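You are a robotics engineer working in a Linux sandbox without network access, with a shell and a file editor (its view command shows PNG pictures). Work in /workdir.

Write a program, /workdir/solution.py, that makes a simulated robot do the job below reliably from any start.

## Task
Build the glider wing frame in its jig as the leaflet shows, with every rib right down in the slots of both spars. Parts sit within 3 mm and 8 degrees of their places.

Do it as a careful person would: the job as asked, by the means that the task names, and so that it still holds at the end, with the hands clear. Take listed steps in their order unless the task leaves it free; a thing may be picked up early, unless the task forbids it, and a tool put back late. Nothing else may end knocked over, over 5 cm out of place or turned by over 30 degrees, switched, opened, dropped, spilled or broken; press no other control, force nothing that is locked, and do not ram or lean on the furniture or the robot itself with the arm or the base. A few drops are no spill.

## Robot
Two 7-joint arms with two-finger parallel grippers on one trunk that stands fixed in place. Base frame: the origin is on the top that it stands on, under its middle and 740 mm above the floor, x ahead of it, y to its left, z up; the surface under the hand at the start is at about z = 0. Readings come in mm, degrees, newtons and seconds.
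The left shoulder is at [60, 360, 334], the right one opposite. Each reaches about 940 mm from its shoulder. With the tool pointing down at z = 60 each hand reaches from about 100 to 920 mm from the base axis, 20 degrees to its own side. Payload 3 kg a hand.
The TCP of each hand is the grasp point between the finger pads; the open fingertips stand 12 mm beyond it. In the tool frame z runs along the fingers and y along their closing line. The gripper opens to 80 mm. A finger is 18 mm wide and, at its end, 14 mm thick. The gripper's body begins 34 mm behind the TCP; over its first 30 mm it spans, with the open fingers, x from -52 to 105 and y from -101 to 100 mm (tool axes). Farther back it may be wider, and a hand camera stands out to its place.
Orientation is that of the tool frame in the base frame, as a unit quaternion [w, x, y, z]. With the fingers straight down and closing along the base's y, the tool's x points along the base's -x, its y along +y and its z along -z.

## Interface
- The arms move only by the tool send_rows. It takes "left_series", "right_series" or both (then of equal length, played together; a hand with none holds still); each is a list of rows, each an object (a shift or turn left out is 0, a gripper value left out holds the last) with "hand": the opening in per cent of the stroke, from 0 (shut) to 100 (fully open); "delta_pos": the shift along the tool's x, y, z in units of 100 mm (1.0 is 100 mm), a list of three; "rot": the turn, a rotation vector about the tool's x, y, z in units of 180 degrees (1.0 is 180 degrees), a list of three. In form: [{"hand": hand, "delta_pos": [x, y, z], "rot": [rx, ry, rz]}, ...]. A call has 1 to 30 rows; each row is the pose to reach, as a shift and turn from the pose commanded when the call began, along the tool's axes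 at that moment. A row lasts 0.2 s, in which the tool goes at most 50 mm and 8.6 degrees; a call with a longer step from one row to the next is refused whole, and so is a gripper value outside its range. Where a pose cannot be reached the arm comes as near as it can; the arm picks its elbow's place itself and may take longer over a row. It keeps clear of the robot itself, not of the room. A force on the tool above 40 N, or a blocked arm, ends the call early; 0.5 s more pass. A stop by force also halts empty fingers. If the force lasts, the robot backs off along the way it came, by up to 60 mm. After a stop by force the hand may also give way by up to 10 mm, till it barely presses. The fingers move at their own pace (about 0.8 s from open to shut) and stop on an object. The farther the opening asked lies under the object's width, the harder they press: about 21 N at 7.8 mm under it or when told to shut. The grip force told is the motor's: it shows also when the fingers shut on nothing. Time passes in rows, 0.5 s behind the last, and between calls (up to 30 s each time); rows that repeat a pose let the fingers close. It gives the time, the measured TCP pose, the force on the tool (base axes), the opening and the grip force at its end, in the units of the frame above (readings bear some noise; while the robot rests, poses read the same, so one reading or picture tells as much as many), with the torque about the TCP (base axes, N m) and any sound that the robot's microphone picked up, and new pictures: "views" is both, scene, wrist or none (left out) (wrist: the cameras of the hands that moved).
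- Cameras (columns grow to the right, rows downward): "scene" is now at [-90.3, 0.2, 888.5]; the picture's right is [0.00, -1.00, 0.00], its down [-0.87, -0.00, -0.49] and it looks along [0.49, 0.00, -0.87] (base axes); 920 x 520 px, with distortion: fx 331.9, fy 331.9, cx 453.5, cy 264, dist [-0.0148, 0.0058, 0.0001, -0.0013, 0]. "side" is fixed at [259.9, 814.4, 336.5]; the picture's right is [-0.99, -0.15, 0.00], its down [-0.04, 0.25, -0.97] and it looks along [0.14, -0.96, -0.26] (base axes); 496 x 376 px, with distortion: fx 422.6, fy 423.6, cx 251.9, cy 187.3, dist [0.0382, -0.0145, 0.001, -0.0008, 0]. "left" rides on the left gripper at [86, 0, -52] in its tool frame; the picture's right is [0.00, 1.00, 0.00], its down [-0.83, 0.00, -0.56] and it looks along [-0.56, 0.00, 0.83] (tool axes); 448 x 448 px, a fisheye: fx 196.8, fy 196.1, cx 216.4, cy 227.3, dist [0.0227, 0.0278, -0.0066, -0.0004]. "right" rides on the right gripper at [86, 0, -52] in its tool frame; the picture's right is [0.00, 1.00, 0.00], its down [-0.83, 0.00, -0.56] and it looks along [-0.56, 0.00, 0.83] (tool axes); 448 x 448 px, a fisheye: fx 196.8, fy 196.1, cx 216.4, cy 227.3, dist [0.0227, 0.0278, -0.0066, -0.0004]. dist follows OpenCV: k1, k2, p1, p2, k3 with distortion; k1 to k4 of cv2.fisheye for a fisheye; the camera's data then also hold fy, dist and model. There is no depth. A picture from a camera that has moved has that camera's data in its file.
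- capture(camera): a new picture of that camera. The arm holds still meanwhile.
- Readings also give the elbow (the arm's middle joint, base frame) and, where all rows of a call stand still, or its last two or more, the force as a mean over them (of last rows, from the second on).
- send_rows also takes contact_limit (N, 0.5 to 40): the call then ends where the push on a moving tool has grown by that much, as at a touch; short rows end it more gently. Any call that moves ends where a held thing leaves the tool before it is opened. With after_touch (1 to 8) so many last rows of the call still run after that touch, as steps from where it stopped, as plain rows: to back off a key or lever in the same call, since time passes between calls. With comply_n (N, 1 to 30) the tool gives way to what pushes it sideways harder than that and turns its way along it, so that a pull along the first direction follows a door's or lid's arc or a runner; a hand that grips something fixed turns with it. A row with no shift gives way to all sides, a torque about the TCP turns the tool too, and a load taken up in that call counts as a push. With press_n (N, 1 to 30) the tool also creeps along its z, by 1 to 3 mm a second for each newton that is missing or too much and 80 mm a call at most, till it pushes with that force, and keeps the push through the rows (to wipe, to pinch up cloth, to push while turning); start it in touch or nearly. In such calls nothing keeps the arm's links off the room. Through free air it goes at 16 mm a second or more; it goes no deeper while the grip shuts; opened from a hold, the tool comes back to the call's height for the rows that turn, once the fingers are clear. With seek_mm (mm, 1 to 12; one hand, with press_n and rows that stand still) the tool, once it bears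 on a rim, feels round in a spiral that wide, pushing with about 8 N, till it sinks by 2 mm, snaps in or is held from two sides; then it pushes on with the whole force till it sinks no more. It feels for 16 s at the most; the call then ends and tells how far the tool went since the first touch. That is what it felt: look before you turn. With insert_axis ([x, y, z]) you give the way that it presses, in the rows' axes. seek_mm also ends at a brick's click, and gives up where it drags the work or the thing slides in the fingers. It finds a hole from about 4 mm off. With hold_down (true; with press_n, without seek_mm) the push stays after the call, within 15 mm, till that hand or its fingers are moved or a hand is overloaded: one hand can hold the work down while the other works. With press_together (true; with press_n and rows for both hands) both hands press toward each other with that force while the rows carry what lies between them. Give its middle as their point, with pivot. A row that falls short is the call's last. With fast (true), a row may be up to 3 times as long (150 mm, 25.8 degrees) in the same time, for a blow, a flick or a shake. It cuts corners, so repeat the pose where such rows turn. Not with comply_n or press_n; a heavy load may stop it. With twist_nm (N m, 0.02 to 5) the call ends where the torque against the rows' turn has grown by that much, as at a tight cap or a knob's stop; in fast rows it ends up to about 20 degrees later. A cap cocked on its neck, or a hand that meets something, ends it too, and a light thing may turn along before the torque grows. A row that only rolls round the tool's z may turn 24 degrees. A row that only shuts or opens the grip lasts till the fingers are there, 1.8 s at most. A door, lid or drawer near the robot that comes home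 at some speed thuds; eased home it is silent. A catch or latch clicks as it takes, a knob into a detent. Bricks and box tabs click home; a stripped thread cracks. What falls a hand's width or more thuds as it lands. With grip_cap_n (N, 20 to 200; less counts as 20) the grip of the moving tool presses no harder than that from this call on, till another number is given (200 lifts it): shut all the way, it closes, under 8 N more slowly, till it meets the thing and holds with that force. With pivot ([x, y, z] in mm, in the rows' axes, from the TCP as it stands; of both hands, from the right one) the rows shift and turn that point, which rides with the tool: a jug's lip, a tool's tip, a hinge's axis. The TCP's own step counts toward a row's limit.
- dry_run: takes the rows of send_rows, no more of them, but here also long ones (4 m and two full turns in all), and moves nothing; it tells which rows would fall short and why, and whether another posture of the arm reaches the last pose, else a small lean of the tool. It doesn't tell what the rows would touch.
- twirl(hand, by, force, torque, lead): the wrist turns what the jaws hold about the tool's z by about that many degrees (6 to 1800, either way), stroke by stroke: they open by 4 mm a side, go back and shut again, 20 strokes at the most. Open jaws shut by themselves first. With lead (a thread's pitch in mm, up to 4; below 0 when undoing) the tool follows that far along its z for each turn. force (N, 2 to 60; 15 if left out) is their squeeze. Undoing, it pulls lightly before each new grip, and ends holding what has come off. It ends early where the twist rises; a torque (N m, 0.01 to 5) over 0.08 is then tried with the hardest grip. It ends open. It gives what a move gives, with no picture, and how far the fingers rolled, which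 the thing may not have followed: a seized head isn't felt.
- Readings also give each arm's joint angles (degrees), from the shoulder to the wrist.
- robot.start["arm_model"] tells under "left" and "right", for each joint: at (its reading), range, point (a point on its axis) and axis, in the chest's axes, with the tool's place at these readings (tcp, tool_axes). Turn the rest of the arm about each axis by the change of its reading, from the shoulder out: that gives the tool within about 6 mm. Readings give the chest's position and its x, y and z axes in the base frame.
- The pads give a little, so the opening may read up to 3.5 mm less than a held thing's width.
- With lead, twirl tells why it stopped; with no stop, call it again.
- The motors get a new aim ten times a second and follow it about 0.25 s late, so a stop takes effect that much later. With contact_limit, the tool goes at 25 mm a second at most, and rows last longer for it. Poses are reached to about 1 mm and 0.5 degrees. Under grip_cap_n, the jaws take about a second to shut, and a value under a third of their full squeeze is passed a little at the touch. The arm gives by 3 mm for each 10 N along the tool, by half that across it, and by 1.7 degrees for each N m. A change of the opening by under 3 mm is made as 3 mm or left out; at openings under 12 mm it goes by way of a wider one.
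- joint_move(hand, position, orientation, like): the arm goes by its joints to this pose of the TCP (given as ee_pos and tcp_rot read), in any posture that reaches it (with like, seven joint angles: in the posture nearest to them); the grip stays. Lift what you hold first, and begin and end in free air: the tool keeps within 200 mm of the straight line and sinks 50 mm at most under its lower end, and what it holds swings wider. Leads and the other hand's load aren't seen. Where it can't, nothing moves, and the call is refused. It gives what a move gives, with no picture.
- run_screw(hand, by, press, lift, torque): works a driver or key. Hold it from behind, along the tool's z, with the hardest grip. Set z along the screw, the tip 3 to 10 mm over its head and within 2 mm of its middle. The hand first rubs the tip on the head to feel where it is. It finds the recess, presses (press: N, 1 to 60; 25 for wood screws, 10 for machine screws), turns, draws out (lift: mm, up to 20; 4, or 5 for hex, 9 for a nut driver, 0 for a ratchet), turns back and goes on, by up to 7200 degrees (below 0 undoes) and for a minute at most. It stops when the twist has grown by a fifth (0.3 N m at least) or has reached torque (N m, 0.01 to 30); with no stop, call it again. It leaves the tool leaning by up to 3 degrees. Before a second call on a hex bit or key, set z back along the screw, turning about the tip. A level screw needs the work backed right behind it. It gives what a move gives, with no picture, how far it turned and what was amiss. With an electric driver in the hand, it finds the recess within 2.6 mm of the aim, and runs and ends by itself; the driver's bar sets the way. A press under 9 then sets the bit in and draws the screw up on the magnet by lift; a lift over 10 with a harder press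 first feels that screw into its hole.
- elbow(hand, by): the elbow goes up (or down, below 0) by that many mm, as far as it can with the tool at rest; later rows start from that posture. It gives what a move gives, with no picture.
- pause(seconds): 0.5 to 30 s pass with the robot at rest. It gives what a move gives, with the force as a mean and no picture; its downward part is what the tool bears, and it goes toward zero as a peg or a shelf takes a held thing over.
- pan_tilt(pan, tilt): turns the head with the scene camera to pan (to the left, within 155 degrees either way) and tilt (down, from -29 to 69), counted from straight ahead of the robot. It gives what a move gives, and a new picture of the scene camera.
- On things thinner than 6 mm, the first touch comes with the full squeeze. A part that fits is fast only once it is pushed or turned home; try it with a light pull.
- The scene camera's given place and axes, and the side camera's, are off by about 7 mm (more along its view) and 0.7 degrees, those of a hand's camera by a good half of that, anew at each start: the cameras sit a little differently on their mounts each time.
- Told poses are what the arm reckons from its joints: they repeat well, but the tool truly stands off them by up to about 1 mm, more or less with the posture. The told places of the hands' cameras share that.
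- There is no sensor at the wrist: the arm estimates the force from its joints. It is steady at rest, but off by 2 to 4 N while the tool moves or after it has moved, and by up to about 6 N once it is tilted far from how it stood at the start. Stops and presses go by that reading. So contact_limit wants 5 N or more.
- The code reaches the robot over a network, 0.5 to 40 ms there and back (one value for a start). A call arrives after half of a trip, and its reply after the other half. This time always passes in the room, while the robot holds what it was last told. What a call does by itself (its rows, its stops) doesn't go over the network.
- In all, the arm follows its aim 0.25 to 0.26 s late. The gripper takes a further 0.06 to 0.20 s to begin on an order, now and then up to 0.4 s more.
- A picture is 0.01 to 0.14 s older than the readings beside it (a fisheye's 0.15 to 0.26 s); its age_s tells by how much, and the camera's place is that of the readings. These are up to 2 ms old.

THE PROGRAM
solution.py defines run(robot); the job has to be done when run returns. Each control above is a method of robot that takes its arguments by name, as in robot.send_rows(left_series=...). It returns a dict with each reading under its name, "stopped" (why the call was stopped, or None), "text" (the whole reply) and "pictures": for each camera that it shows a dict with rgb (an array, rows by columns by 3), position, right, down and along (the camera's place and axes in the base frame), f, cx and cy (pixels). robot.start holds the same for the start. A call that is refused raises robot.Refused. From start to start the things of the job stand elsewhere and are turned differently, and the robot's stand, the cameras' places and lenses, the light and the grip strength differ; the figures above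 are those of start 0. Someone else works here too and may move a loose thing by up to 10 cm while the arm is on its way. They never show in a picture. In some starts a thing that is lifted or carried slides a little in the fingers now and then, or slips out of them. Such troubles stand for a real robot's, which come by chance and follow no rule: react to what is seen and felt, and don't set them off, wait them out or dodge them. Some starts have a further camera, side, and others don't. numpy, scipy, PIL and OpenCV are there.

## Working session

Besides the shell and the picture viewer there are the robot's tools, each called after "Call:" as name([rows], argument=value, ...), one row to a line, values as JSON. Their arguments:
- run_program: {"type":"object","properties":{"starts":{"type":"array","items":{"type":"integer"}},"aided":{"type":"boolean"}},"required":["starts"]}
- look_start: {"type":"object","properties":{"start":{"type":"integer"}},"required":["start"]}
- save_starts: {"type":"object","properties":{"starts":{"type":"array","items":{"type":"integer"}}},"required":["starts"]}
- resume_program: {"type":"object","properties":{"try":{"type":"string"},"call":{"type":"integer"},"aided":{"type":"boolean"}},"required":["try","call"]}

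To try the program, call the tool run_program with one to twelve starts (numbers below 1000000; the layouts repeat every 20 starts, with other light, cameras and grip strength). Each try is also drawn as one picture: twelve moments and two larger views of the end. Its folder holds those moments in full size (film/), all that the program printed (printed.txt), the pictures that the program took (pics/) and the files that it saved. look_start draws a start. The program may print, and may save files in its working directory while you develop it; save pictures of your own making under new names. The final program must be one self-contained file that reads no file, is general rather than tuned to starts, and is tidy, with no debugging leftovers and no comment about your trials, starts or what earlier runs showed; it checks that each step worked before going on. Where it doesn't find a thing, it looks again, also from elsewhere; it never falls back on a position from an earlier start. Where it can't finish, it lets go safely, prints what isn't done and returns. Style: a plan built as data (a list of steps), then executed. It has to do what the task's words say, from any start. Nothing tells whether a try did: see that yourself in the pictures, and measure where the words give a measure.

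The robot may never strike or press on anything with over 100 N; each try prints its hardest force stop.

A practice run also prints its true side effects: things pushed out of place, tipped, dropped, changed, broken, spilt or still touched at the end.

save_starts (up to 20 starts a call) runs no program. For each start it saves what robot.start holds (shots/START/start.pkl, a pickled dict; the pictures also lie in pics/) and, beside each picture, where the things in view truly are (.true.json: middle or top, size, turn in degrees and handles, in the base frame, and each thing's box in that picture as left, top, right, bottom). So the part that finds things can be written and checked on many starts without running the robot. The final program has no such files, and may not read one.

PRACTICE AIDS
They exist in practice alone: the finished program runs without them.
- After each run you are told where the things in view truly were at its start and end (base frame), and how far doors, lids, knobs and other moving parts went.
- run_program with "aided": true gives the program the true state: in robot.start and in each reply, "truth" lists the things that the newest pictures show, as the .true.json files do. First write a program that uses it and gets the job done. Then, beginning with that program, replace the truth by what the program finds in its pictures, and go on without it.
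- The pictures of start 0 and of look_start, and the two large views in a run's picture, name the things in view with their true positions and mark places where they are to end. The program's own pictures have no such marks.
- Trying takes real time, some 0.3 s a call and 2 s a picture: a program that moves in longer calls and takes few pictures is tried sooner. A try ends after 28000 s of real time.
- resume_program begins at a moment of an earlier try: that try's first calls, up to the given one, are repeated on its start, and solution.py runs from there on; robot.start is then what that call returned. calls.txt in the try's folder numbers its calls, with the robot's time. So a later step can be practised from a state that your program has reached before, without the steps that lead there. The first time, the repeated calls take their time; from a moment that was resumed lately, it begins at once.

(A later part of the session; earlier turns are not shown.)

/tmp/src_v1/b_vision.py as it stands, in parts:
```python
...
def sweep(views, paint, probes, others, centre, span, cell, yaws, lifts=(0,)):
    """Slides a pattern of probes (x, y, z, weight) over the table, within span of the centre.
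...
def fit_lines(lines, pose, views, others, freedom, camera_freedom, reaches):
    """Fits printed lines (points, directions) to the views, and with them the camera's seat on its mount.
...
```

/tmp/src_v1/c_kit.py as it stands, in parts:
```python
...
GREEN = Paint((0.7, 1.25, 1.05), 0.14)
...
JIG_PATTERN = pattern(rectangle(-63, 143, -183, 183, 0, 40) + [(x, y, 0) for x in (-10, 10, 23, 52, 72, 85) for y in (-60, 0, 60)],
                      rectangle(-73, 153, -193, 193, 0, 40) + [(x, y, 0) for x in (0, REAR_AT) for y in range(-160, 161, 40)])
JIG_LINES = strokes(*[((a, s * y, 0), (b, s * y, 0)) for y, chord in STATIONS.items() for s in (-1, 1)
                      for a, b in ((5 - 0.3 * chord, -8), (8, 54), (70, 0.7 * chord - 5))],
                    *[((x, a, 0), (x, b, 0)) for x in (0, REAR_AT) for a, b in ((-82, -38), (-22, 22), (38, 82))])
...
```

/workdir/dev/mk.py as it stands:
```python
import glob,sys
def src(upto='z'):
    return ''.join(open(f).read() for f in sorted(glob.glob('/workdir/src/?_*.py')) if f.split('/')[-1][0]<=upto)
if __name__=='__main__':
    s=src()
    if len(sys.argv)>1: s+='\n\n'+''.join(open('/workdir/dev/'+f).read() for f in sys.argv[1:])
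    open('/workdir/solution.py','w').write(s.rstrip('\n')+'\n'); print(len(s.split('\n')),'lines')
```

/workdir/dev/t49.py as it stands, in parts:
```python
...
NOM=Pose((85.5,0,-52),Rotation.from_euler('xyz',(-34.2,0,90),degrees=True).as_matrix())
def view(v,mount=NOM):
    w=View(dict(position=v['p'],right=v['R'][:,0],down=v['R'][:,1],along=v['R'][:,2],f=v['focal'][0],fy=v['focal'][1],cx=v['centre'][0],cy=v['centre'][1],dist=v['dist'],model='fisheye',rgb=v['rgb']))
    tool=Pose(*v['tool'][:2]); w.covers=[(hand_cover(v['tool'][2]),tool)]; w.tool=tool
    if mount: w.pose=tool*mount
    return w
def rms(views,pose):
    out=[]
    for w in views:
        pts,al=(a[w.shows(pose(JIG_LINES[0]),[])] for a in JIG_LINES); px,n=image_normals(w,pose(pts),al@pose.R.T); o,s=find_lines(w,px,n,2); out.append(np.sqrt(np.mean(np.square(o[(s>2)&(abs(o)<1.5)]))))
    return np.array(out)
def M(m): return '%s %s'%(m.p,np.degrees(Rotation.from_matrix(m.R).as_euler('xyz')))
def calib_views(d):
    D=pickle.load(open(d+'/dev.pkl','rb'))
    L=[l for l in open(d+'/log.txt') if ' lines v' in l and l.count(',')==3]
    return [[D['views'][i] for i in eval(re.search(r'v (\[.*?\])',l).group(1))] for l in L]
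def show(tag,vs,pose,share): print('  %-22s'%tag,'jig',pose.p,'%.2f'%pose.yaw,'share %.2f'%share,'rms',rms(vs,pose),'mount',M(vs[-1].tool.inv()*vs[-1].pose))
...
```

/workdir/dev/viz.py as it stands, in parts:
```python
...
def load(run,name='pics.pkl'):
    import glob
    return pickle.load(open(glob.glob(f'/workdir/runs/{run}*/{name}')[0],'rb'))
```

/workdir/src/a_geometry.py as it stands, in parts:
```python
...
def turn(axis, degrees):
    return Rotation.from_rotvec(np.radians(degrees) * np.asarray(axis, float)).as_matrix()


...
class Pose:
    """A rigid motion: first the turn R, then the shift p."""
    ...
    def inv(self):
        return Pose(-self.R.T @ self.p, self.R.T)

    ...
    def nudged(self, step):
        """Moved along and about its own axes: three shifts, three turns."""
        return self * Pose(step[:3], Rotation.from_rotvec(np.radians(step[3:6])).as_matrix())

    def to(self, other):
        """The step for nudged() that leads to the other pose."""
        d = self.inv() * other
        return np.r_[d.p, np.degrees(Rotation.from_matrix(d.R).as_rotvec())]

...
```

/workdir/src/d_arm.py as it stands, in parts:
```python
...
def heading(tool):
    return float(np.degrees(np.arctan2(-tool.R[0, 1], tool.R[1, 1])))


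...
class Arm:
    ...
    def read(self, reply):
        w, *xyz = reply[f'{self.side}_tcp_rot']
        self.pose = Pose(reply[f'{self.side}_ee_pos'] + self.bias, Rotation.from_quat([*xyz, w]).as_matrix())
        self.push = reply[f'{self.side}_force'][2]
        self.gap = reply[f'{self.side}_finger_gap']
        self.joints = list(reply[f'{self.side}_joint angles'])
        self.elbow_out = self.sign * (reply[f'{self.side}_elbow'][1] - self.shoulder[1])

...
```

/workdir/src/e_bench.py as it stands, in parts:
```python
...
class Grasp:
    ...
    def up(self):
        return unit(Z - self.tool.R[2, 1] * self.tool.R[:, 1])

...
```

```bash
cd /workdir/dev && cat > t50.py <<'E'
from t49 import *
for d in sys.argv[1:]:
    for side,raw in zip(('left','right'),calib_views(d)):
        print(d,side,raw[0]['focal'],raw[0]['centre'],raw[0]['dist'])
        pose=Pose((255,-55,9))
        for v in raw:
            w=view(v,None)
            fit_lines(JIG_LINES,pose,[w],[],np.zeros(6),(9,9,9,2,2,2),(8,4,3,2,2)); m=w.tool.inv()*w.pose
            print('    tool',w.tool.p,'heading %.0f'%heading(w.tool),'mount',M(m),'rms',rms([w],pose))
        for k in (0.98,0.99,1,1.01,1.02):
            vs=[view(v) for v in raw]
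            for w in vs: w.focal=w.focal*k
            p,share=fit_lines(JIG_LINES,pose,vs,[],(10,10,2,0,0,2),(4,4,4,.5,.5,.5),(12,6,3,2)); show('f x%.2f'%k,vs,p,share)
E
python t50.py ../runs/069_start76 ../runs/059_start76; grep -E "right" ../runs/069_start76/trace.txt | sed -n 2,32p | cut -c1-200;  echo; grep -E "right" ../runs/059_start76/trace.txt | sed -n 2,20p | cut -c1-200
```

```text
../runs/069_start76 left [196.8 196.1] [216.4 227.3] [ 0.02  0.03 -0.01 -0.  ]
    tool [322.  -18.9  98.8] heading 55 mount [ 87.95  -1.49 -51.89] [-34.28   0.15  90.44] rms [0.04]
    tool [331.2 -56.7  99. ] heading 0 mount [ 87.82  -1.21 -51.61] [-34.29   0.2   90.46] rms [0.07]
    tool [ 296.2 -104.8   98.9] heading -90 mount [ 87.76  -1.04 -51.65] [-34.23   0.18  90.51] rms [0.08]
    tool [295.9 -61.7  99.2] heading -90 mount [ 88.    -1.23 -51.68] [-34.33   0.23  90.4 ] rms [0.12]
  f x0.98                jig [254.82 -54.8    9.18] -0.27 share 0.94 rms [0.19 0.25 0.21 0.47] mount [ 86.24  -1.05 -48.16] [-34.45   0.24  90.72]
  f x0.99                jig [254.82 -54.83   9.07] -0.24 share 0.98 rms [0.11 0.15 0.14 0.33] mount [ 87.06  -1.22 -49.93] [-34.34   0.27  90.67]
  f x1.00                jig [254.8  -54.88   8.8 ] -0.16 share 0.99 rms [0.1  0.11 0.11 0.16] mount [ 87.96  -1.31 -51.5 ] [-34.28   0.26  90.59]
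  f x1.01                jig [254.79 -54.82   8.51] -0.21 share 0.99 rms [0.17 0.15 0.13 0.28] mount [ 88.85  -1.31 -52.98] [-34.24   0.3   90.64]
  f x1.02                jig [254.77 -54.8    8.42] -0.24 share 0.96 rms [0.25 0.24 0.19 0.49] mount [ 89.72  -1.35 -54.77] [-34.15   0.32  90.65]
../runs/069_start76 right [196.8 196.1] [216.4 227.3] [ 0.02  0.03 -0.01 -0.  ]
    tool [326.  -92.   99.6] heading -55 mount [ 85.29  -0.38 -48.26] [-33.87  -0.32  89.99] rms [0.04]
    tool [333.5 -55.2  98.8] heading -0 mount [ 84.14  -1.11 -48.54] [-34.04  -0.25  90.02] rms [0.08]
    tool [300.   -6.7  99. ] heading 90 mount [ 84.14  -2.36 -48.52] [-34.07   0.    90.06] rms [0.07]
    tool [299.2 -50.4  98.9] heading 90 mount [ 83.48  -2.23 -47.64] [-34.39  -0.08  90.04] rms [0.2]
  f x0.98                jig [254.75 -56.9    7.59] 1.14 share 0.90 rms [0.31 0.43 0.23 0.7 ] mount [ 82.34  -1.91 -43.4 ] [-34.14  -0.64  89.05]
  f x0.99                jig [254.7  -56.6    7.35] 0.73 share 0.97 rms [0.25 0.45 0.21 0.47] mount [ 83.3   -1.78 -45.1 ] [-34.08  -0.5   89.41]
  f x1.00                jig [254.66 -56.37   6.92] 0.39 share 0.97 rms [0.24 0.47 0.18 0.32] mount [ 84.32  -1.58 -46.37] [-34.1   -0.41  89.71]
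  f x1.01                jig [254.66 -56.51   6.7 ] 0.56 share 0.94 rms [0.27 0.46 0.2  0.49] mount [ 85.13  -1.47 -48.04] [-34.01  -0.52  89.59]
  f x1.02                jig [254.67 -56.58   6.56] 0.66 share 0.91 rms [0.32 0.49 0.24 0.49] mount [ 86.01  -1.4  -49.84] [-33.93  -0.57  89.53]
../runs/059_start76 left [196.8 196.1] [216.4 227.3] [ 0.02  0.03 -0.01 -0.  ]
    tool [322.5 -19.8  99.3] heading 55 mount [ 87.43  -1.32 -51.56] [-34.21   0.16  90.45] rms [0.05]
    tool [330.7 -56.6  99.1] heading -0 mount [ 87.67  -1.3  -51.12] [-34.37   0.07  90.5 ] rms [0.07]
    tool [ 297.1 -104.8   98.7] heading -90 mount [ 87.75  -1.12 -51.36] [-34.27   0.23  90.46] rms [0.08]
    tool [296.4 -61.5  99.1] heading -90 mount [ 88.11  -1.31 -51.34] [-34.39   0.2   90.39] rms [0.11]
  f x0.98                jig [254.73 -55.47   9.39] 0.65 share 0.95 rms [0.21 0.29 0.18 0.45] mount [ 86.14  -1.45 -47.9 ] [-34.49  -0.12  89.86]
  f x0.99                jig [254.74 -55.46   9.29] 0.62 share 0.97 rms [0.16 0.22 0.13 0.42] mount [ 86.97  -1.48 -49.71] [-34.39  -0.1   89.89]
  f x1.00                jig [254.73 -55.28   9.04] 0.39 share 0.99 rms [0.15 0.22 0.13 0.2 ] mount [ 87.9   -1.42 -51.36] [-34.33  -0.01  90.09]
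  f x1.01                jig [254.72 -55.25   8.73] 0.39 share 0.99 rms [0.2  0.23 0.17 0.29] mount [ 88.83  -1.28 -52.79] [-34.3   -0.03  90.11]
  f x1.02                jig [254.7  -55.25   8.59] 0.38 share 0.95 rms [0.26 0.31 0.23 0.55] mount [ 89.75  -1.09 -54.49] [-34.24  -0.06  90.16]
../runs/059_start76 right [196.8 196.1] [216.4 227.3] [ 0.02  0.03 -0.01 -0.  ]
    tool [326.  -92.1  99. ] heading -55 mount [ 84.81  -0.45 -47.77] [-33.94  -0.24  89.95] rms [0.04]
    tool [333.8 -54.7  99.4] heading 1 mount [ 83.62  -1.18 -47.59] [-34.01  -0.17  90.  ] rms [0.07]
    tool [299.4  -6.5  99.5] heading 91 mount [ 84.33  -2.71 -47.85] [-34.04   0.02  89.96] rms [0.08]
    tool [300.2 -49.8  98.7] heading 90 mount [ 84.15  -2.25 -46.74] [-34.47   0.06  90.07] rms [0.11]
  f x0.98                jig [254.41 -55.14   7.56] -0.56 share 0.92 rms [0.31 0.49 0.24 0.42] mount [ 82.72  -1.2  -42.67] [-34.28   0.02  90.54]
  f x0.99                jig [254.39 -55.24   7.54] -0.44 share 0.98 rms [0.22 0.44 0.16 0.29] mount [ 83.54  -1.24 -44.52] [-34.17  -0.02  90.44]
  f x1.00                jig [254.37 -55.45   7.25] -0.20 share 0.99 rms [0.19 0.31 0.13 0.36] mount [ 84.22  -1.28 -45.95] [-34.07  -0.14  90.21]
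  f x1.01                jig [254.34 -55.48   7.  ] -0.18 share 0.96 rms [0.25 0.29 0.2  0.5 ] mount [ 85.2   -1.19 -47.41] [-34.06  -0.19  90.19]
  f x1.02                jig [254.34 -55.51   6.94] -0.14 share 0.93 rms [0.3  0.36 0.25 0.6 ] mount [ 86.13  -1.17 -49.21] [-33.99  -0.2   90.16]
31 right 47.6 [422.5, -209.9, 148.4] [0.002, 0.0, 1.0, 0.0] elbow [104.8, -334.0, 656.1] [11.7, -5.7, 11.3, 157.8, 2.3, 27.6, 20.9] [-0.6, -0.4, 1.1] 0.0
32 right 49.1 [344.1, -54.8, 56.6] [-0.001, 0.002, 1.0, 0.0] elbow [191.0, -263.1, 616.9] [29.6, 15.5, 14.1, 151.5, -15.5, 14.0, 58.5] [-0.3, 0.4, 2.6] 0.0
33 right 50.5 [344.7, -55.3, 35.8] [0.0, 0.001, 1.0, 0.001] elbow [206.0, -249.8, 605.0] [32.2, 19.5, 10.7, 150.5, -18.6, 10.8, 60.7] [1.1, 0.0, 2.0] 0.0
34 right 51.8 [345.1, -55.5, 33.2] [0.0, 0.002, 1.0, 0.002] elbow [208.1, -248.0, 602.9] [32.5, 20.0, 10.3, 150.3, -18.9, 10.4, 60.9] [-0.5, 0.8, 0.9] 0.0
35 right 53.1 [344.5, -55.3, 30.2] [0.0, 0.002, 1.0, 0.001] elbow [209.0, -246.1, 601.0] [33.0, 20.5, 9.8, 150.2, -19.2, 10.0, 61.3] [-0.6, 0.3, 1.7] 0.0
36 right 54.4 [345.0, -55.5, 27.6] [-0.001, 0.002, 1.0, 0.001] elbow [210.9, -245.0, 599.9] [33.2, 21.1, 9.4, 150.0, -19.5, 9.7, 61.4] [1.1, 0.1, 2.0] 0.0
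37 right 55.8 [344.9, -54.7, 24.5] [-0.001, 0.002, 1.0, 0.002] elbow [213.1, -241.9, 596.9] [33.7, 21.7, 8.9, 149.7, -19.8, 9.3, 61.8] [1.1, 0.4, 2.1] 0.0
38 right 57.1 [344.7, -54.9, 21.7] [0.0, 0.002, 1.0, 0.002] elbow [215.1, -239.8, 596.1] [34.2, 22.2, 8.4, 149.6, -20.1, 8.9, 62.0] [-0.2, 0.3, 2.4] 0.0
39 right 58.4 [344.7, -54.9, 21.7] [0.0, 0.002, 1.0, 0.002] elbow [215.1, -239.8, 596.1] [34.3, 22.2, 8.3, 149.6, -20.2, 8.8, 62.1] [-2.5, -1.6, 10.2] 0.0
40 right 59.3 [344.7, -54.9, 23.5] [-0.001, 0.002, 1.0, 0.001] elbow [213.9, -242.1, 597.0] [33.9, 21.9, 8.8, 149.7, -19.9, 9.2, 61.8] [0.2, -0.3, 0.2] 0.0
41 right 60.4 [344.6, -55.4, 68.3] [0.0, 0.002, 1.0, 0.001] elbow [180.6, -269.9, 624.1] [28.2, 13.2, 15.9, 152.1, -13.2, 15.5, 56.7] [0.1, 1.5, 0.2] 0.0
42 right 62.7 [328.2, -87.6, 96.6] [-0.173, 0.408, 0.892, 0.089] elbow [148.0, -299.9, 643.0] [8.6, 5.0, 33.6, 155.9, 48.6, 26.6, 46.1] [0.7, 1.9, 1.3] 0.0
43 right 63.4 [325.9, -91.9, 100.4] [-0.194, 0.451, 0.865, 0.101] elbow [141.9, -303.1, 644.9] [7.7, 3.8, 33.6, 156.5, 54.9, 28.6, 45.6] [1.3, 1.2, 1.5] 0.0
44 right 64.3 [326.0, -92.0, 100.3] [-0.193, 0.451, 0.866, 0.101] elbow [141.9, -303.1, 644.9] [7.7, 3.8, 33.6, 156.5, 54.7, 28.6, 45.7] [1.3, 1.2, 1.3] 0.0
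45 right 66.4 [333.3, -55.0, 99.5] [-0.123, 0.001, 0.992, -0.002] elbow [169.0, -289.2, 633.8] [14.1, 9.7, 30.6, 147.6, 8.5, 34.6, 37.5] [1.2, -0.4, 0.5] 0.0
46 right 67.3 [333.5, -55.2, 99.5] [-0.123, 0.003, 0.992, -0.001] elbow [169.0, -289.2, 633.8] [14.1, 9.7, 30.6, 147.6, 8.7, 34.5, 37.5] [1.2, -0.4, 0.4] 0.0
47 right 69.9 [308.1, -17.9, 99.9] [-0.168, -0.551, 0.806, -0.136] elbow [200.9, -257.0, 609.9] [20.2, 19.3, 35.5, 134.1, -21.7, 56.8, 4.1] [1.2, 0.9, 1.1] 0.0
48 right 71.7 [307.3, -17.5, 100.1] [-0.169, -0.55, 0.807, -0.135] elbow [146.1, -220.0, 617.0] [60.4, 15.5, -3.9, 134.8, -7.2, 54.0, -6.6] [1.1, 1.0, 1.0] 0.0
49 right 72.8 [300.1, -6.6, 99.7] [0.169, 0.687, -0.686, 0.172] elbow [141.8, -212.0, 612.8] [61.9, 16.6, -1.4, 133.5, -16.1, 55.6, -17.5] [0.6, 0.7, 1.2] 0.0
50 right 73.8 [300.0, -6.7, 99.7] [-0.169, -0.686, 0.686, -0.172] elbow [140.9, -212.1, 614.0] [61.9, 16.5, -1.4, 133.6, -16.0, 55.6, -17.4] [0.8, 0.7, 1.1] 0.0
51 right 74.9 [300.1, -28.6, 99.8] [-0.039, -0.705, 0.707, -0.039] elbow [129.0, -263.0, 638.1] [55.4, 6.7, -0.9, 151.0, -7.8, 27.7, -28.3] [-0.4, 1.6, 1.2] 0.0
52 right 76.1 [299.8, -50.4, 100.5] [0.095, -0.7, 0.702, 0.091] elbow [120.1, -272.9, 643.2] [42.8, 4.4, 16.5, 159.0, 59.1, 7.2, -88.9] [0.0, 0.1, 2.1] 0.0
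53 right 77.1 [299.2, -50.4, 99.6] [0.092, -0.7, 0.702, 0.091] elbow [119.9, -272.0, 642.9] [42.9, 4.5, 16.3, 159.0, 58.3, 7.2, -88.1] [0.0, -0.6, 2.0] 0.0
54 right 78.7 [299.3, -50.1, 99.9] [0.092, -0.7, 0.702, 0.091] elbow [116.0, -269.9, 643.2] [52.6, 4.4, 6.9, 158.7, 59.8, 7.9, -89.2] [0.2, -0.1, 2.0] 0.0
55 right 80.0 [367.0, -157.7, 149.3] [0.068, -0.512, 0.853, 0.068] elbow [81.1, -351.0, 660.2] [38.4, -10.8, -4.2, 166.2, 22.3, 17.5, -48.7] [-0.8, 0.9, 0.7] 0.0
56 right 81.1 [418.2, -238.4, 186.1] [0.047, -0.35, 0.934, 0.046] elbow [56.1, -369.0, 659.9] [22.2, -15.9, -4.6, 162.6, 9.1, 28.4, -31.2] [0.2, 1.3, 1.1] 0.0
57 right 82.6 [485.0, -344.4, 235.4] [0.017, -0.119, 0.993, 0.014] elbow [67.0, -369.1, 660.0] [8.3, -13.6, -6.8, 149.9, 0.3, 41.9, -12.2] [0.5, 0.6, 1.1] 0.0
58 right 83.5 [518.7, -398.4, 259.1] [0.0, 0.002, 1.0, 0.001] elbow [89.0, -369.9, 659.1] [3.8, -9.4, -8.6, 140.9, -1.8, 48.4, -3.3] [1.0, 0.9, 1.5] 0.0
59 right 84.5 [518.7, -398.2, 259.2] [0.001, 0.002, 1.0, 0.001] elbow [88.9, -380.0, 659.0] [13.6, -9.8, -18.3, 140.9, -4.0, 48.5, -1.6] [0.2, -0.1, 0.9] 0.0
202 right 284.6 [472.9, -354.6, 208.9] [-0.029, -0.234, 0.971, -0.028] elbow [84.9, -376.0, 658.9] [17.0, -10.8, -15.5, 150.1, -9.8, 43.4, -18.0] [1.3, 0.6, 2.1] 20.1
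203 right 285.9 [427.6, -311.3, 158.7] [-0.059, -0.454, 0.887, -0.055] elbow [94.1, -365.1, 659.0] [20.9, -9.1, -12.0, 157.8, -16.9, 36.8, -31.0] [1.0, -0.2, 1.8] 20.1

18 right 28.8 [401.6, -213.7, 163.2] [-0.12, 0.276, 0.952, 0.063] elbow [92.8, -340.9, 658.0] [11.2, -8.2, 8.3, 155.5, 22.8, 42.1, 33.3] [0.2, 0.0, 0.9] 22.5
19 right 30.3 [325.6, -92.0, 98.7] [-0.192, 0.45, 0.867, 0.096] elbow [139.9, -298.1, 644.0] [22.8, 3.7, 18.8, 156.3, 55.1, 29.1, 45.6] [1.1, -1.0, 1.5] 22.5
20 right 31.2 [326.0, -92.1, 99.0] [-0.192, 0.45, 0.867, 0.097] elbow [139.9, -298.1, 644.0] [22.7, 3.6, 18.7, 156.2, 55.1, 29.2, 45.4] [1.2, -0.8, 1.9] 22.5
21 right 33.4 [333.8, -54.7, 99.3] [-0.122, -0.005, 0.993, 0.001] elbow [160.1, -278.8, 633.9] [27.3, 8.9, 18.1, 147.5, 12.8, 34.6, 33.6] [0.4, -0.2, 1.2] 22.5
22 right 34.3 [333.8, -54.7, 99.4] [-0.122, -0.005, 0.993, 0.0] elbow [161.1, -279.0, 634.1] [27.3, 8.9, 18.0, 147.4, 12.7, 34.7, 33.7] [1.1, -0.4, 1.7] 22.5
23 right 36.4 [311.9, -25.4, 99.0] [-0.162, -0.455, 0.868, -0.115] elbow [178.2, -250.1, 618.1] [32.2, 15.6, 21.4, 136.3, -11.5, 52.5, 7.6] [1.0, 0.1, 1.6] 22.5
24 right 37.9 [299.2, -6.4, 99.5] [0.17, 0.69, -0.682, 0.173] elbow [177.8, -232.1, 609.8] [35.8, 18.4, 24.6, 132.9, -25.1, 58.3, -11.3] [0.6, 1.7, 1.0] 22.5
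25 right 38.9 [299.4, -6.5, 99.5] [0.17, 0.689, -0.683, 0.173] elbow [179.0, -232.0, 610.0] [35.7, 18.3, 24.5, 132.9, -25.0, 58.3, -11.2] [0.7, 1.8, 0.9] 22.5
26 right 40.7 [300.5, -49.7, 98.6] [-0.095, 0.703, -0.698, -0.096] elbow [145.0, -290.0, 641.0] [1.8, 7.4, 55.1, 160.5, 47.1, 3.6, -81.2] [-0.2, 1.0, 1.8] 22.5
27 right 41.6 [300.2, -49.8, 98.7] [-0.093, 0.703, -0.698, -0.095] elbow [144.0, -288.9, 642.2] [2.2, 7.2, 54.6, 160.6, 46.5, 3.9, -80.5] [-0.7, 1.2, 2.2] 22.5
28 right 44.5 [299.6, -50.0, 98.9] [-0.095, 0.703, -0.698, -0.094] elbow [114.2, -266.1, 642.2] [61.2, 4.7, -1.6, 158.0, 63.8, 8.7, -93.3] [-0.9, 0.4, 2.1] 22.5
29 right 46.4 [350.8, -128.6, 135.6] [0.073, -0.568, 0.816, 0.076] elbow [97.0, -336.1, 658.0] [49.3, -7.1, -8.8, 165.5, 29.2, 13.9, -57.0] [-0.2, 0.1, 1.4] 22.5
30 right 47.5 [402.4, -208.4, 172.2] [0.055, -0.41, 0.909, 0.056] elbow [67.0, -370.1, 660.1] [31.2, -14.3, -8.7, 164.2, 10.9, 24.2, -35.6] [-1.1, 0.6, 1.6] 22.5
31 right 48.6 [453.3, -287.9, 209.5] [0.034, -0.24, 0.97, 0.032] elbow [58.9, -375.0, 660.0] [18.6, -15.4, -9.6, 156.9, 2.4, 34.8, -20.5] [-0.9, 1.2, 1.7] 22.5
32 right 49.9 [521.8, -393.7, 257.4] [-0.002, -0.003, 1.0, -0.001] elbow [94.0, -373.0, 659.2] [8.4, -8.8, -12.4, 140.3, -2.7, 48.5, -2.4] [-0.1, 1.3, 0.8] 22.5
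174 right 248.9 [466.0, -338.4, 195.7] [-0.036, -0.294, 0.954, -0.036] elbow [89.9, -366.0, 658.8] [13.1, -9.6, -9.0, 151.5, -9.7, 41.5, -22.4] [1.2, -0.1, 2.3] 19.5
175 right 251.4 [399.8, -274.4, 121.7] [-0.075, -0.604, 0.79, -0.076] elbow [115.1, -346.0, 656.0] [18.8, -4.7, -3.0, 161.1, -23.0, 30.5, -38.3] [1.6, 0.8, 2.2] 19.5
176 right 252.3 [376.7, -252.1, 96.3] [-0.088, -0.691, 0.712, -0.085] elbow [131.8, -334.0, 651.9] [20.7, -1.1, -0.6, 162.7, -29.9, 26.9, -40.5] [1.8, 1.2, 0.9] 19.5
177 right 253.2 [376.8, -252.4, 96.5] [-0.087, -0.691, 0.713, -0.084] elbow [131.1, -333.9, 651.8] [20.7, -1.2, -0.6, 162.7, -29.6, 26.9, -40.6] [1.5, 1.4, 0.9] 19.5
```

```bash
cd /workdir/dev && cat > t51.py <<'E'
from t49 import *
out=[]
for d in sorted(glob.glob('/workdir/runs/0[3456]*_start*')):
    try: C=calib_views(d)
    except Exception as e: continue
    n=int(d.split('start')[1])
    for side,raw in zip(('left','right'),C):
        true=Pose((255,-105 if n%20 in (2,8,14) else -55,9))
        vs=[view(v) for v in raw]
        _,rough=sweep(vs,GREEN,JIG_PATTERN,[],true.p,50,1.5,np.arange(-4,4.1,.5),(9,))[0]
        pose,share=fit_lines(JIG_LINES,rough,vs,[],(10,10,2,0,0,2),(4,4,4,.5,.5,.5),(12,6,3,2))
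        old=(pose,vs[-1].tool.inv()*vs[-1].pose,share); S=[];sh=[]
        for w in vs:
            sh.append(fit_lines(JIG_LINES,pose,[w],[],np.zeros(6),(9,9,9,2,2,2),(4,2,2))[1]); S.append(pose.inv()*w.pose)
        pp=lambda p:(p.p,p.R)
        out.append(dict(run=d[14:],side=side,true=pp(true),old=(pp(old[0]),pp(old[1]),old[2]),tools=[pp(w.tool) for w in vs],sights=[pp(s) for s in S],shares=sh,rms=rms(vs,pose)))
        print(d[14:],side,'old',pose.p-true.p,'%.2f'%pose.yaw,'%.2f'%share,'shares',np.array(sh),'rms',rms(vs,pose),flush=True)
pickle.dump(out,open('calibs.pkl','wb'))
E
python t51.py > /tmp/t51.txt 2>&1; wc -l /tmp/t51.txt; cut -c1-170 /tmp/t51.txt | tail -70
```

```text
120 /tmp/t51.txt
049_start0 left old [-0.63 -0.04  0.12] 0.01 0.99 shares [1.   1.   1.   0.96] rms [0.03 0.07 0.08 0.14]
049_start0 right old [-0.5  -0.14  0.8 ] -0.05 1.00 shares [1.   1.   0.99 0.99] rms [0.04 0.05 0.07 0.13]
049_start2 left old [ 0.19 -0.38  0.11] -0.11 0.99 shares [1.   1.   0.99 0.98] rms [0.04 0.08 0.09 0.15]
049_start2 right old [-0.47 -0.01  1.28] -0.02 0.97 shares [1.   1.   1.   0.99] rms [0.03 0.07 0.08 0.14]
051_start22 left old [ 0.47 -0.49  0.8 ] -0.09 0.99 shares [1.   1.   1.   0.98] rms [0.03 0.06 0.07 0.1 ]
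051_start22 right old [-0.04 -0.03 -0.19] 0.05 1.00 shares [1.   1.   0.99 0.99] rms [0.03 0.05 0.08 0.19]
051_start24 left old [-0.22 -0.6   0.78] 0.44 1.00 shares [1. 1. 1. 1.] rms [0.03 0.06 0.07 0.1 ]
051_start24 right old [-0.53  0.01  0.06] -0.09 1.00 shares [1. 1. 1. 1.] rms [0.03 0.05 0.07 0.13]
051_start26 left old [ 0.04 -0.01  0.28] -0.49 0.99 shares [1.   1.   0.98 0.98] rms [0.04 0.07 0.08 0.18]
051_start26 right old [-0.04  0.66 -0.03] -0.56 0.99 shares [1.   1.   0.99 0.98] rms [0.03 0.07 0.08 0.11]
051_start28 left old [-0.26  0.28  0.43] -0.15 1.00 shares [1.   1.   1.   0.99] rms [0.03 0.06 0.07 0.09]
051_start28 right old [ 0.15 -0.59  0.06] 0.33 1.00 shares [1.   1.   1.   0.99] rms [0.04 0.05 0.09 0.15]
051_start29 left old [0.03 0.08 0.35] -0.05 1.00 shares [1.   1.   1.   0.99] rms [0.03 0.05 0.07 0.08]
051_start29 right old [-0.29 -0.33  0.5 ] -0.19 1.00 shares [1.   1.   0.99 0.99] rms [0.04 0.07 0.08 0.09]
051_start30 left old [-0.34 -0.29 -0.1 ] -0.02 1.00 shares [1.   1.   1.   0.98] rms [0.03 0.07 0.07 0.14]
051_start30 right old [-0.13 -0.2   0.29] 0.15 1.00 shares [1.   1.   1.   0.99] rms [0.04 0.06 0.09 0.21]
051_start31 left old [ 0.5  -0.22  1.12] -0.31 1.00 shares [1.   1.   1.   0.99] rms [0.04 0.09 0.07 0.16]
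051_start31 right old [-0.49  0.29  0.62] 0.01 1.00 shares [1.   1.   0.99 0.99] rms [0.04 0.05 0.07 0.12]
051_start32 left old [-0.63 -0.74  0.14] 0.46 0.99 shares [1.   1.   1.   0.98] rms [0.03 0.06 0.07 0.11]
051_start32 right old [0.02 0.24 0.28] -0.14 1.00 shares [1.   1.   1.   0.99] rms [0.05 0.08 0.09 0.18]
051_start34 left old [-0.46 -0.23 -0.03] 0.15 1.00 shares [1.   1.   1.   0.99] rms [0.03 0.06 0.07 0.15]
051_start34 right old [-0.54 -0.84  0.43] 0.23 1.00 shares [1.   1.   0.99 0.99] rms [0.04 0.09 0.07 0.15]
051_start35 left old [ 0.03  0.68 -0.11] -0.24 1.00 shares [1.   1.   1.   0.99] rms [0.04 0.06 0.09 0.1 ]
051_start35 right old [-0.58 -0.43  0.15] 0.11 1.00 shares [1.   1.   0.99 0.99] rms [0.04 0.07 0.08 0.13]
051_start36 left old [-0.26  0.15  0.42] -0.15 0.99 shares [1.   1.   1.   0.98] rms [0.04 0.06 0.09 0.15]
051_start36 right old [-0.55 -0.17  0.13] 0.28 1.00 shares [1.   1.   1.   0.99] rms [0.03 0.06 0.08 0.1 ]
051_start8 left old [ 0.25 -0.21  0.5 ] 0.01 1.00 shares [1.   1.   1.   0.99] rms [0.03 0.07 0.07 0.1 ]
051_start8 right old [-0.24 -0.4   0.89] -0.25 1.00 shares [1.   1.   0.99 0.98] rms [0.05 0.07 0.07 0.14]
053_start25 left old [-0.54  0.38 -0.  ] -0.18 1.00 shares [1.   1.   1.   0.99] rms [0.03 0.06 0.07 0.15]
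053_start25 right old [-0.85  0.06  0.11] 0.26 1.00 shares [1.   1.   0.99 0.99] rms [0.06 0.07 0.07 0.12]
053_start34 left old [-0.45  0.04 -0.07] -0.23 1.00 shares [1.   1.   1.   0.98] rms [0.03 0.05 0.06 0.13]
053_start34 right old [-0.56 -0.15  0.01] -0.20 1.00 shares [1.   1.   0.99 0.99] rms [0.04 0.07 0.07 0.1 ]
053_start37 left old [ 0.36 -0.77  0.97] -0.03 0.93 shares [1.   1.   1.   0.99] rms [0.03 0.06 0.08 0.14]
053_start37 right old [-0.31 -1.19 -0.18] 0.32 1.00 shares [1.   1.   0.99 0.99] rms [0.04 0.06 0.07 0.13]
053_start39 left old [ 0.48 -0.62  1.04] 0.07 1.00 shares [1.   1.   1.   0.99] rms [0.04 0.06 0.06 0.11]
053_start39 right old [-0.11  0.65  0.37] -0.04 1.00 shares [1.   1.   1.   0.99] rms [0.03 0.07 0.06 0.12]
053_start43 left old [ 0.3  -0.13  0.36] 0.19 1.00 shares [1.   1.   1.   0.99] rms [0.04 0.07 0.07 0.12]
053_start43 right old [-0.55 -0.35  0.51] 0.15 1.00 shares [1.   1.   0.99 0.99] rms [0.04 0.07 0.07 0.15]
053_start46 left old [-0.26 -0.07  0.11] -0.21 1.00 shares [0.99 1.   1.   0.99] rms [0.03 0.07 0.07 0.18]
053_start46 right old [-1.14 -1.04  0.11] 0.75 0.99 shares [1.   1.   1.   0.98] rms [0.04 0.07 0.07 0.14]
053_start50 left old [-0.19 -0.12  0.33] 0.01 0.99 shares [1.   1.   1.   0.97] rms [0.03 0.07 0.09 0.1 ]
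053_start50 right old [-0.37  0.08  0.52] -0.38 1.00 shares [1.   1.   0.99 0.99] rms [0.03 0.06 0.06 0.11]
054_start18 left old [-0.14 -0.47  1.17] -0.16 1.00 shares [1.   1.   1.   0.98] rms [0.05 0.08 0.11 0.11]
054_start18 right old [-1.01 -0.49 -0.44] 0.20 1.00 shares [1.   1.   0.99 0.99] rms [0.04 0.05 0.08 0.11]
054_start24 left old [-0.23 -0.19  0.27] 0.13 1.00 shares [1.   1.   1.   0.99] rms [0.03 0.08 0.06 0.09]
054_start24 right old [-0.41 -0.35  0.6 ] 0.24 1.00 shares [1.   1.   1.   0.99] rms [0.03 0.08 0.08 0.11]
054_start25 left old [-0.43  0.73  0.01] -0.44 1.00 shares [1.   1.   1.   0.99] rms [0.04 0.08 0.07 0.12]
054_start25 right old [-0.88 -0.14  0.37] 0.28 1.00 shares [1.   1.   0.99 0.99] rms [0.06 0.07 0.07 0.13]
054_start27 left old [ 0.13 -0.63  0.63] 0.29 1.00 shares [1.   1.   1.   0.99] rms [0.03 0.07 0.06 0.15]
054_start27 right old [-0.17 -0.41  0.35] 0.12 1.00 shares [1.   1.   1.   0.99] rms [0.04 0.07 0.07 0.12]
054_start28 left old [-0.35  0.09 -0.07] 0.10 1.00 shares [1.   1.   1.   0.99] rms [0.03 0.07 0.07 0.1 ]
054_start28 right old [ 0.06 -0.31 -0.6 ] 0.08 1.00 shares [1.   1.   1.   0.99] rms [0.04 0.06 0.09 0.16]
054_start34 left old [-0.36  0.13  0.02] -0.21 1.00 shares [1.   1.   1.   0.98] rms [0.03 0.06 0.07 0.11]
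054_start34 right old [-0.35 -0.56  0.04] 0.27 1.00 shares [1.   1.   0.99 0.98] rms [0.04 0.08 0.08 0.13]
054_start35 left old [-0.09  0.4  -0.59] -0.25 1.00 shares [1.   1.   1.   0.99] rms [0.04 0.08 0.08 0.14]
054_start35 right old [-0.47 -0.34  0.26] 0.10 0.99 shares [1.   1.   0.99 0.98] rms [0.05 0.07 0.08 0.1 ]
054_start37 left old [-0.31  0.01  1.11] -0.72 0.95 shares [1.   1.   1.   0.99] rms [0.03 0.07 0.08 0.11]
054_start37 right old [-0.21 -0.98 -0.21] -0.14 1.00 shares [1.   1.   0.99 0.99] rms [0.03 0.06 0.08 0.1 ]
054_start39 left old [ 0.33 -0.66  0.43] 0.24 0.99 shares [1.   1.   1.   0.97] rms [0.04 0.07 0.06 0.1 ]
054_start39 right old [-0.07  0.88  0.64] -0.52 1.00 shares [1. 1. 1. 1.] rms [0.03 0.07 0.06 0.11]
054_start40 left old [-0.06 -0.05 -0.12] -0.05 1.00 shares [1. 1. 1. 1.] rms [0.04 0.08 0.08 0.11]
054_start40 right old [-0.43  0.78  0.36] -0.26 1.00 shares [1.   1.   0.99 0.99] rms [0.05 0.06 0.08 0.11]
054_start50 left old [-0.13 -0.37 -0.02] 0.20 0.99 shares [1.   1.   1.   0.98] rms [0.03 0.07 0.08 0.11]
054_start50 right old [-0.26 -0.06  0.2 ] 0.12 1.00 shares [1.   1.   0.99 1.  ] rms [0.03 0.07 0.06 0.09]
059_start76 left old [-0.27 -0.28  0.04] 0.39 0.99 shares [1.   1.   0.99 0.97] rms [0.05 0.07 0.08 0.11]
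059_start76 right old [-0.63 -0.45 -1.75] -0.20 0.99 shares [1.   1.   1.   0.98] rms [0.04 0.07 0.08 0.11]
069_start67 left old [-0.66 -0.14 -0.1 ] -0.06 1.00 shares [1.   1.   1.   0.99] rms [0.04 0.07 0.07 0.1 ]
069_start67 right old [ 0.62 -0.13 -0.18] -0.00 1.00 shares [1.   1.   1.   0.99] rms [0.03 0.05 0.07 0.11]
069_start76 left old [-0.2   0.12 -0.2 ] -0.16 0.99 shares [1.   1.   1.   0.95] rms [0.04 0.07 0.08 0.12]
069_start76 right old [-0.34 -1.37 -2.08] 0.39 0.97 shares [1.   1.   1.   0.97] rms [0.04 0.08 0.07 0.2 ]
```

```bash
cd /workdir/dev && cat > t52.py <<'E'
from t49 import *
C=pickle.load(open('calibs.pkl','rb')); up=lambda t:Pose(*t)
def solve(c,st,sr,zf,yaw0=None,ys=2):
    tools=[up(t) for t in c['tools']]; S=[up(s) for s in c['sights']]; jig=Pose((*up(c['old'][0]).p[:2],9),turn(Z,yaw0 or 0) if yaw0 is not None else up(c['old'][0]).R)
    lee=np.maximum((10,10,zf,0,0,ys,4,4,4,.5,.5,.5),1e-3); err=np.repeat((st,sr),3)
    def miss(s): return np.concatenate([(t*NOM.nudged(s[6:])).to(jig.nudged(s[:6])*x)/err for t,x in zip(tools,S)]+[s/lee])
    s=least_squares(miss,np.zeros(12),x_scale=lee).x
    return jig.nudged(s[:6]),NOM.nudged(s[6:]),(miss(s)[:24].reshape(4,6)*err)
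def stat(tag,J,sel):
    E=np.array([np.r_[j.p-up(c['true']).p,j.yaw] for j,c in zip(J,sel)]); print('%-26s'%tag,'mean',E.mean(0),'sd',E.std(0),'max',abs(E).max(0))
sel=[c for c in C if int(c['run'][:3])>=49]
stat('old',[up(c['old'][0]) for c in sel],sel)
for zf in (2,0):
  for st,sr in ((.3,.3),(.4,.2),(.5,.1),(.5,.05),(.5,.02)):
    R=[solve(c,st,sr,zf) for c in sel]; stat('z%d %.1f mm %.2f deg'%(zf,st,sr),[r[0] for r in R],sel)
print('resid',np.array([r[2] for r in R]).reshape(-1,6).std(0), 'by view',np.array([r[2] for r in R]).std(0), np.array([r[2] for r in R]).mean(0))
for c in C[-6:]:
    j,m,r=solve(c,.5,.1,0); print(c['run'],c['side'],j.p,'%.2f'%j.yaw,M(m))
E
python t52.py
```

```text
old                        mean [-0.24 -0.18  0.21 -0.  ] sd [0.35 0.45 0.54 0.26] max [1.14 1.37 2.08 0.75]
z2 0.3 mm 0.30 deg         mean [-0.28 -0.15  0.67 -0.15] sd [0.32 0.28 0.42 0.12] max [1.37 0.86 1.5  0.48]
z2 0.4 mm 0.20 deg         mean [-0.28 -0.16  0.61 -0.14] sd [0.32 0.28 0.39 0.1 ] max [1.4  0.84 1.39 0.42]
z2 0.5 mm 0.10 deg         mean [-0.29 -0.16  0.55 -0.13] sd [0.32 0.28 0.37 0.11] max [1.42 0.82 1.31 0.4 ]
z2 0.5 mm 0.05 deg         mean [-0.29 -0.16  0.55 -0.14] sd [0.32 0.28 0.37 0.11] max [1.42 0.81 1.31 0.44]
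z2 0.5 mm 0.02 deg         mean [-0.29 -0.16  0.55 -0.14] sd [0.32 0.29 0.37 0.12] max [1.42 0.81 1.31 0.45]
z0 0.3 mm 0.30 deg         mean [-0.31 -0.15  0.   -0.15] sd [0.32 0.32 0.   0.12] max [1.4  0.96 0.   0.47]
z0 0.4 mm 0.20 deg         mean [-0.31 -0.16  0.   -0.14] sd [0.32 0.31 0.   0.1 ] max [1.42 0.92 0.   0.42]
z0 0.5 mm 0.10 deg         mean [-0.31 -0.16 -0.   -0.13] sd [0.32 0.31 0.   0.11] max [1.44 0.89 0.   0.4 ]
z0 0.5 mm 0.05 deg         mean [-0.31 -0.16 -0.   -0.14] sd [0.32 0.32 0.   0.11] max [1.44 0.87 0.   0.44]
z0 0.5 mm 0.02 deg         mean [-0.31 -0.15 -0.   -0.14] sd [0.32 0.32 0.   0.12] max [1.44 0.87 0.   0.45]
resid [0.14 0.23 0.16 0.08 0.06 0.05] by view [[0.09 0.09 0.13 0.06 0.06 0.06]
 [0.13 0.11 0.12 0.05 0.05 0.04]
 [0.16 0.16 0.14 0.06 0.09 0.04]
 [0.16 0.15 0.17 0.06 0.02 0.05]] [[-0.    0.05  0.02  0.04  0.   -0.  ]
 [ 0.01 -0.07  0.02  0.01 -0.02 -0.03]
 [ 0.04  0.27  0.08  0.04  0.01  0.04]
 [-0.04 -0.24 -0.14 -0.09  0.01 -0.01]]
059_start76 left [254.89 -55.21   9.  ] 0.02 [ 87.72  -1.39 -51.33] [-34.31   0.16  90.42]
059_start76 right [254.05 -55.47   9.  ] -0.14 [ 84.74  -1.49 -47.41] [-34.12  -0.05  90.12]
069_start67 left [254.45 -55.05   9.  ] -0.24 [ 85.96  -3.93 -54.52] [-34.01   0.15  90.47]
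069_start67 right [255.3  -55.14   9.  ] -0.24 [ 90.4   -1.02 -56.86] [-34.35   0.15  90.17]
069_start76 left [254.84 -54.94   9.  ] -0.05 [ 87.94  -1.25 -51.7 ] [-34.28   0.2   90.49]
069_start76 right [254.33 -55.89   9.  ] -0.08 [ 84.78  -1.63 -48.2 ] [-34.09  -0.14  90.1 ]
```

```bash
cd /workdir/dev && cat >> t52.py <<'E'
for side in ('left','right'):
    s=[c for c in sel if c['side']==side]; stat(side,[solve(c,.4,.15,0)[0] for c in s],s)
print(min(min(c['shares']) for c in C))
E
python t52.py | tail -3; cat > t53.py <<'E'
import glob,re,numpy as np
H=[]
for f in sorted(glob.glob('/workdir/runs/0[3456]*_start*/log.txt')):
    L=open(f).read().split('\n'); step=''; last=''
    for i,l in enumerate(L):
        if 'STEP' in l: step=l
        if ' press ' in l and ' rib into' in step and last=='home':
            h=float(re.search(r'-> (\S+)',l).group(1)); H.append((f.split('/')[-2],h,l.strip()[:170],step.strip()[:40]))
        if ' home ' in l: last='home'
        elif ' press ' in l: last='press'
h=np.array([x[1] for x in H]); print(len(h),np.histogram(h,[-5,4,6.8,8,9,10.5,11,12,13,14,15,16,17,18,19,20,25]))
for x in H:
    if x[1]>10.9: print(*x)
E
python t53.py
```

```text
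left                       mean [-0.18 -0.22 -0.   -0.14] sd [0.26 0.26 0.   0.1 ] max [0.71 0.81 0.   0.35]
right                      mean [-0.44 -0.09  0.   -0.13] sd [0.32 0.34 0.   0.11] max [1.43 0.91 0.   0.39]
0.9278846153846154
251 (array([ 31, 176,   1,  10,  21,   4,   4,   2,   1,   1,   0,   0,   0,
         0,   0,   0]), array([-5. ,  4. ,  6.8,  8. ,  9. , 10.5, 11. , 12. , 13. , 14. , 15. ,
       16. , 17. , 18. , 19. , 20. , 25. ]))
035_start8 11.0 331.4     press 255,-195 -> 11.0 | 19.7/4 17.8/6 14.7/6 12.0/6 11.1/11 11.0/18 11.2/1 | xy [ 0.16 -0.51] 295.7 STEP right white rib into both spa
036_start12 12.7 538.4     press 255,95 -> 12.7 | 21.6/3 20.8/8 18.0/8 15.5/8 12.9/10 12.7/18 12.7/19 13.8/-1 | xy [0.47 0.61] 502.2 STEP left blue rib into both spars
036_start19 11.2 252.0     press 252,-25 -> 11.2 | 20.3/3 18.3/8 15.3/8 12.6/8 11.2/12 11.2/22 11.2/0 | xy [0.19 0.34] 216.1 STEP left orange rib into both spa
038_start19 11.2 342.1     press 256,-146 -> 11.2 | 19.2/0 17.0/2 16.0/8 14.2/8 12.0/13 11.8/17 11.2/18 11.3/2 | xy [ 0.1  -0.67] 297.6 STEP right white rib into both spa
043_start22 12.9 556.9     press 257,-256 -> 12.9 | 19.5/-1 17.4/3 16.3/5 15.4/9 13.7/14 13.5/17 13.2/21 12.9/22 13.2/1 | xy [ 0.27 -0.25] 508.3 STEP right blue rib into both spar
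043_start25 13.5 652.2     press 258,94 -> 13.5 | 18.8/1 17.3/5 15.7/8 14.4/13 14.2/17 14.0/21 13.5/23 13.7/2 | xy [-0.28  0.34] 605.6 STEP left blue rib into both spars
051_start8 11.4 584.6     press 263,-256 -> 11.4 | 20.6/2 20.4/9 20.1/13 17.1/13 13.7/13 11.5/14 11.4/20 11.4/22 11.8/1 | xy [-0.15 -0.24] 534.3 STEP right blue rib into both spar
069_start76 14.0 811.0     press 257,96 -> 14.0 | 19.7/0 18.0/4 16.9/9 15.6/12 14.8/16 14.3/21 14.0/23 14.8/1 | xy [0.32 0.65] 758.6 STEP left blue rib into both spars
```

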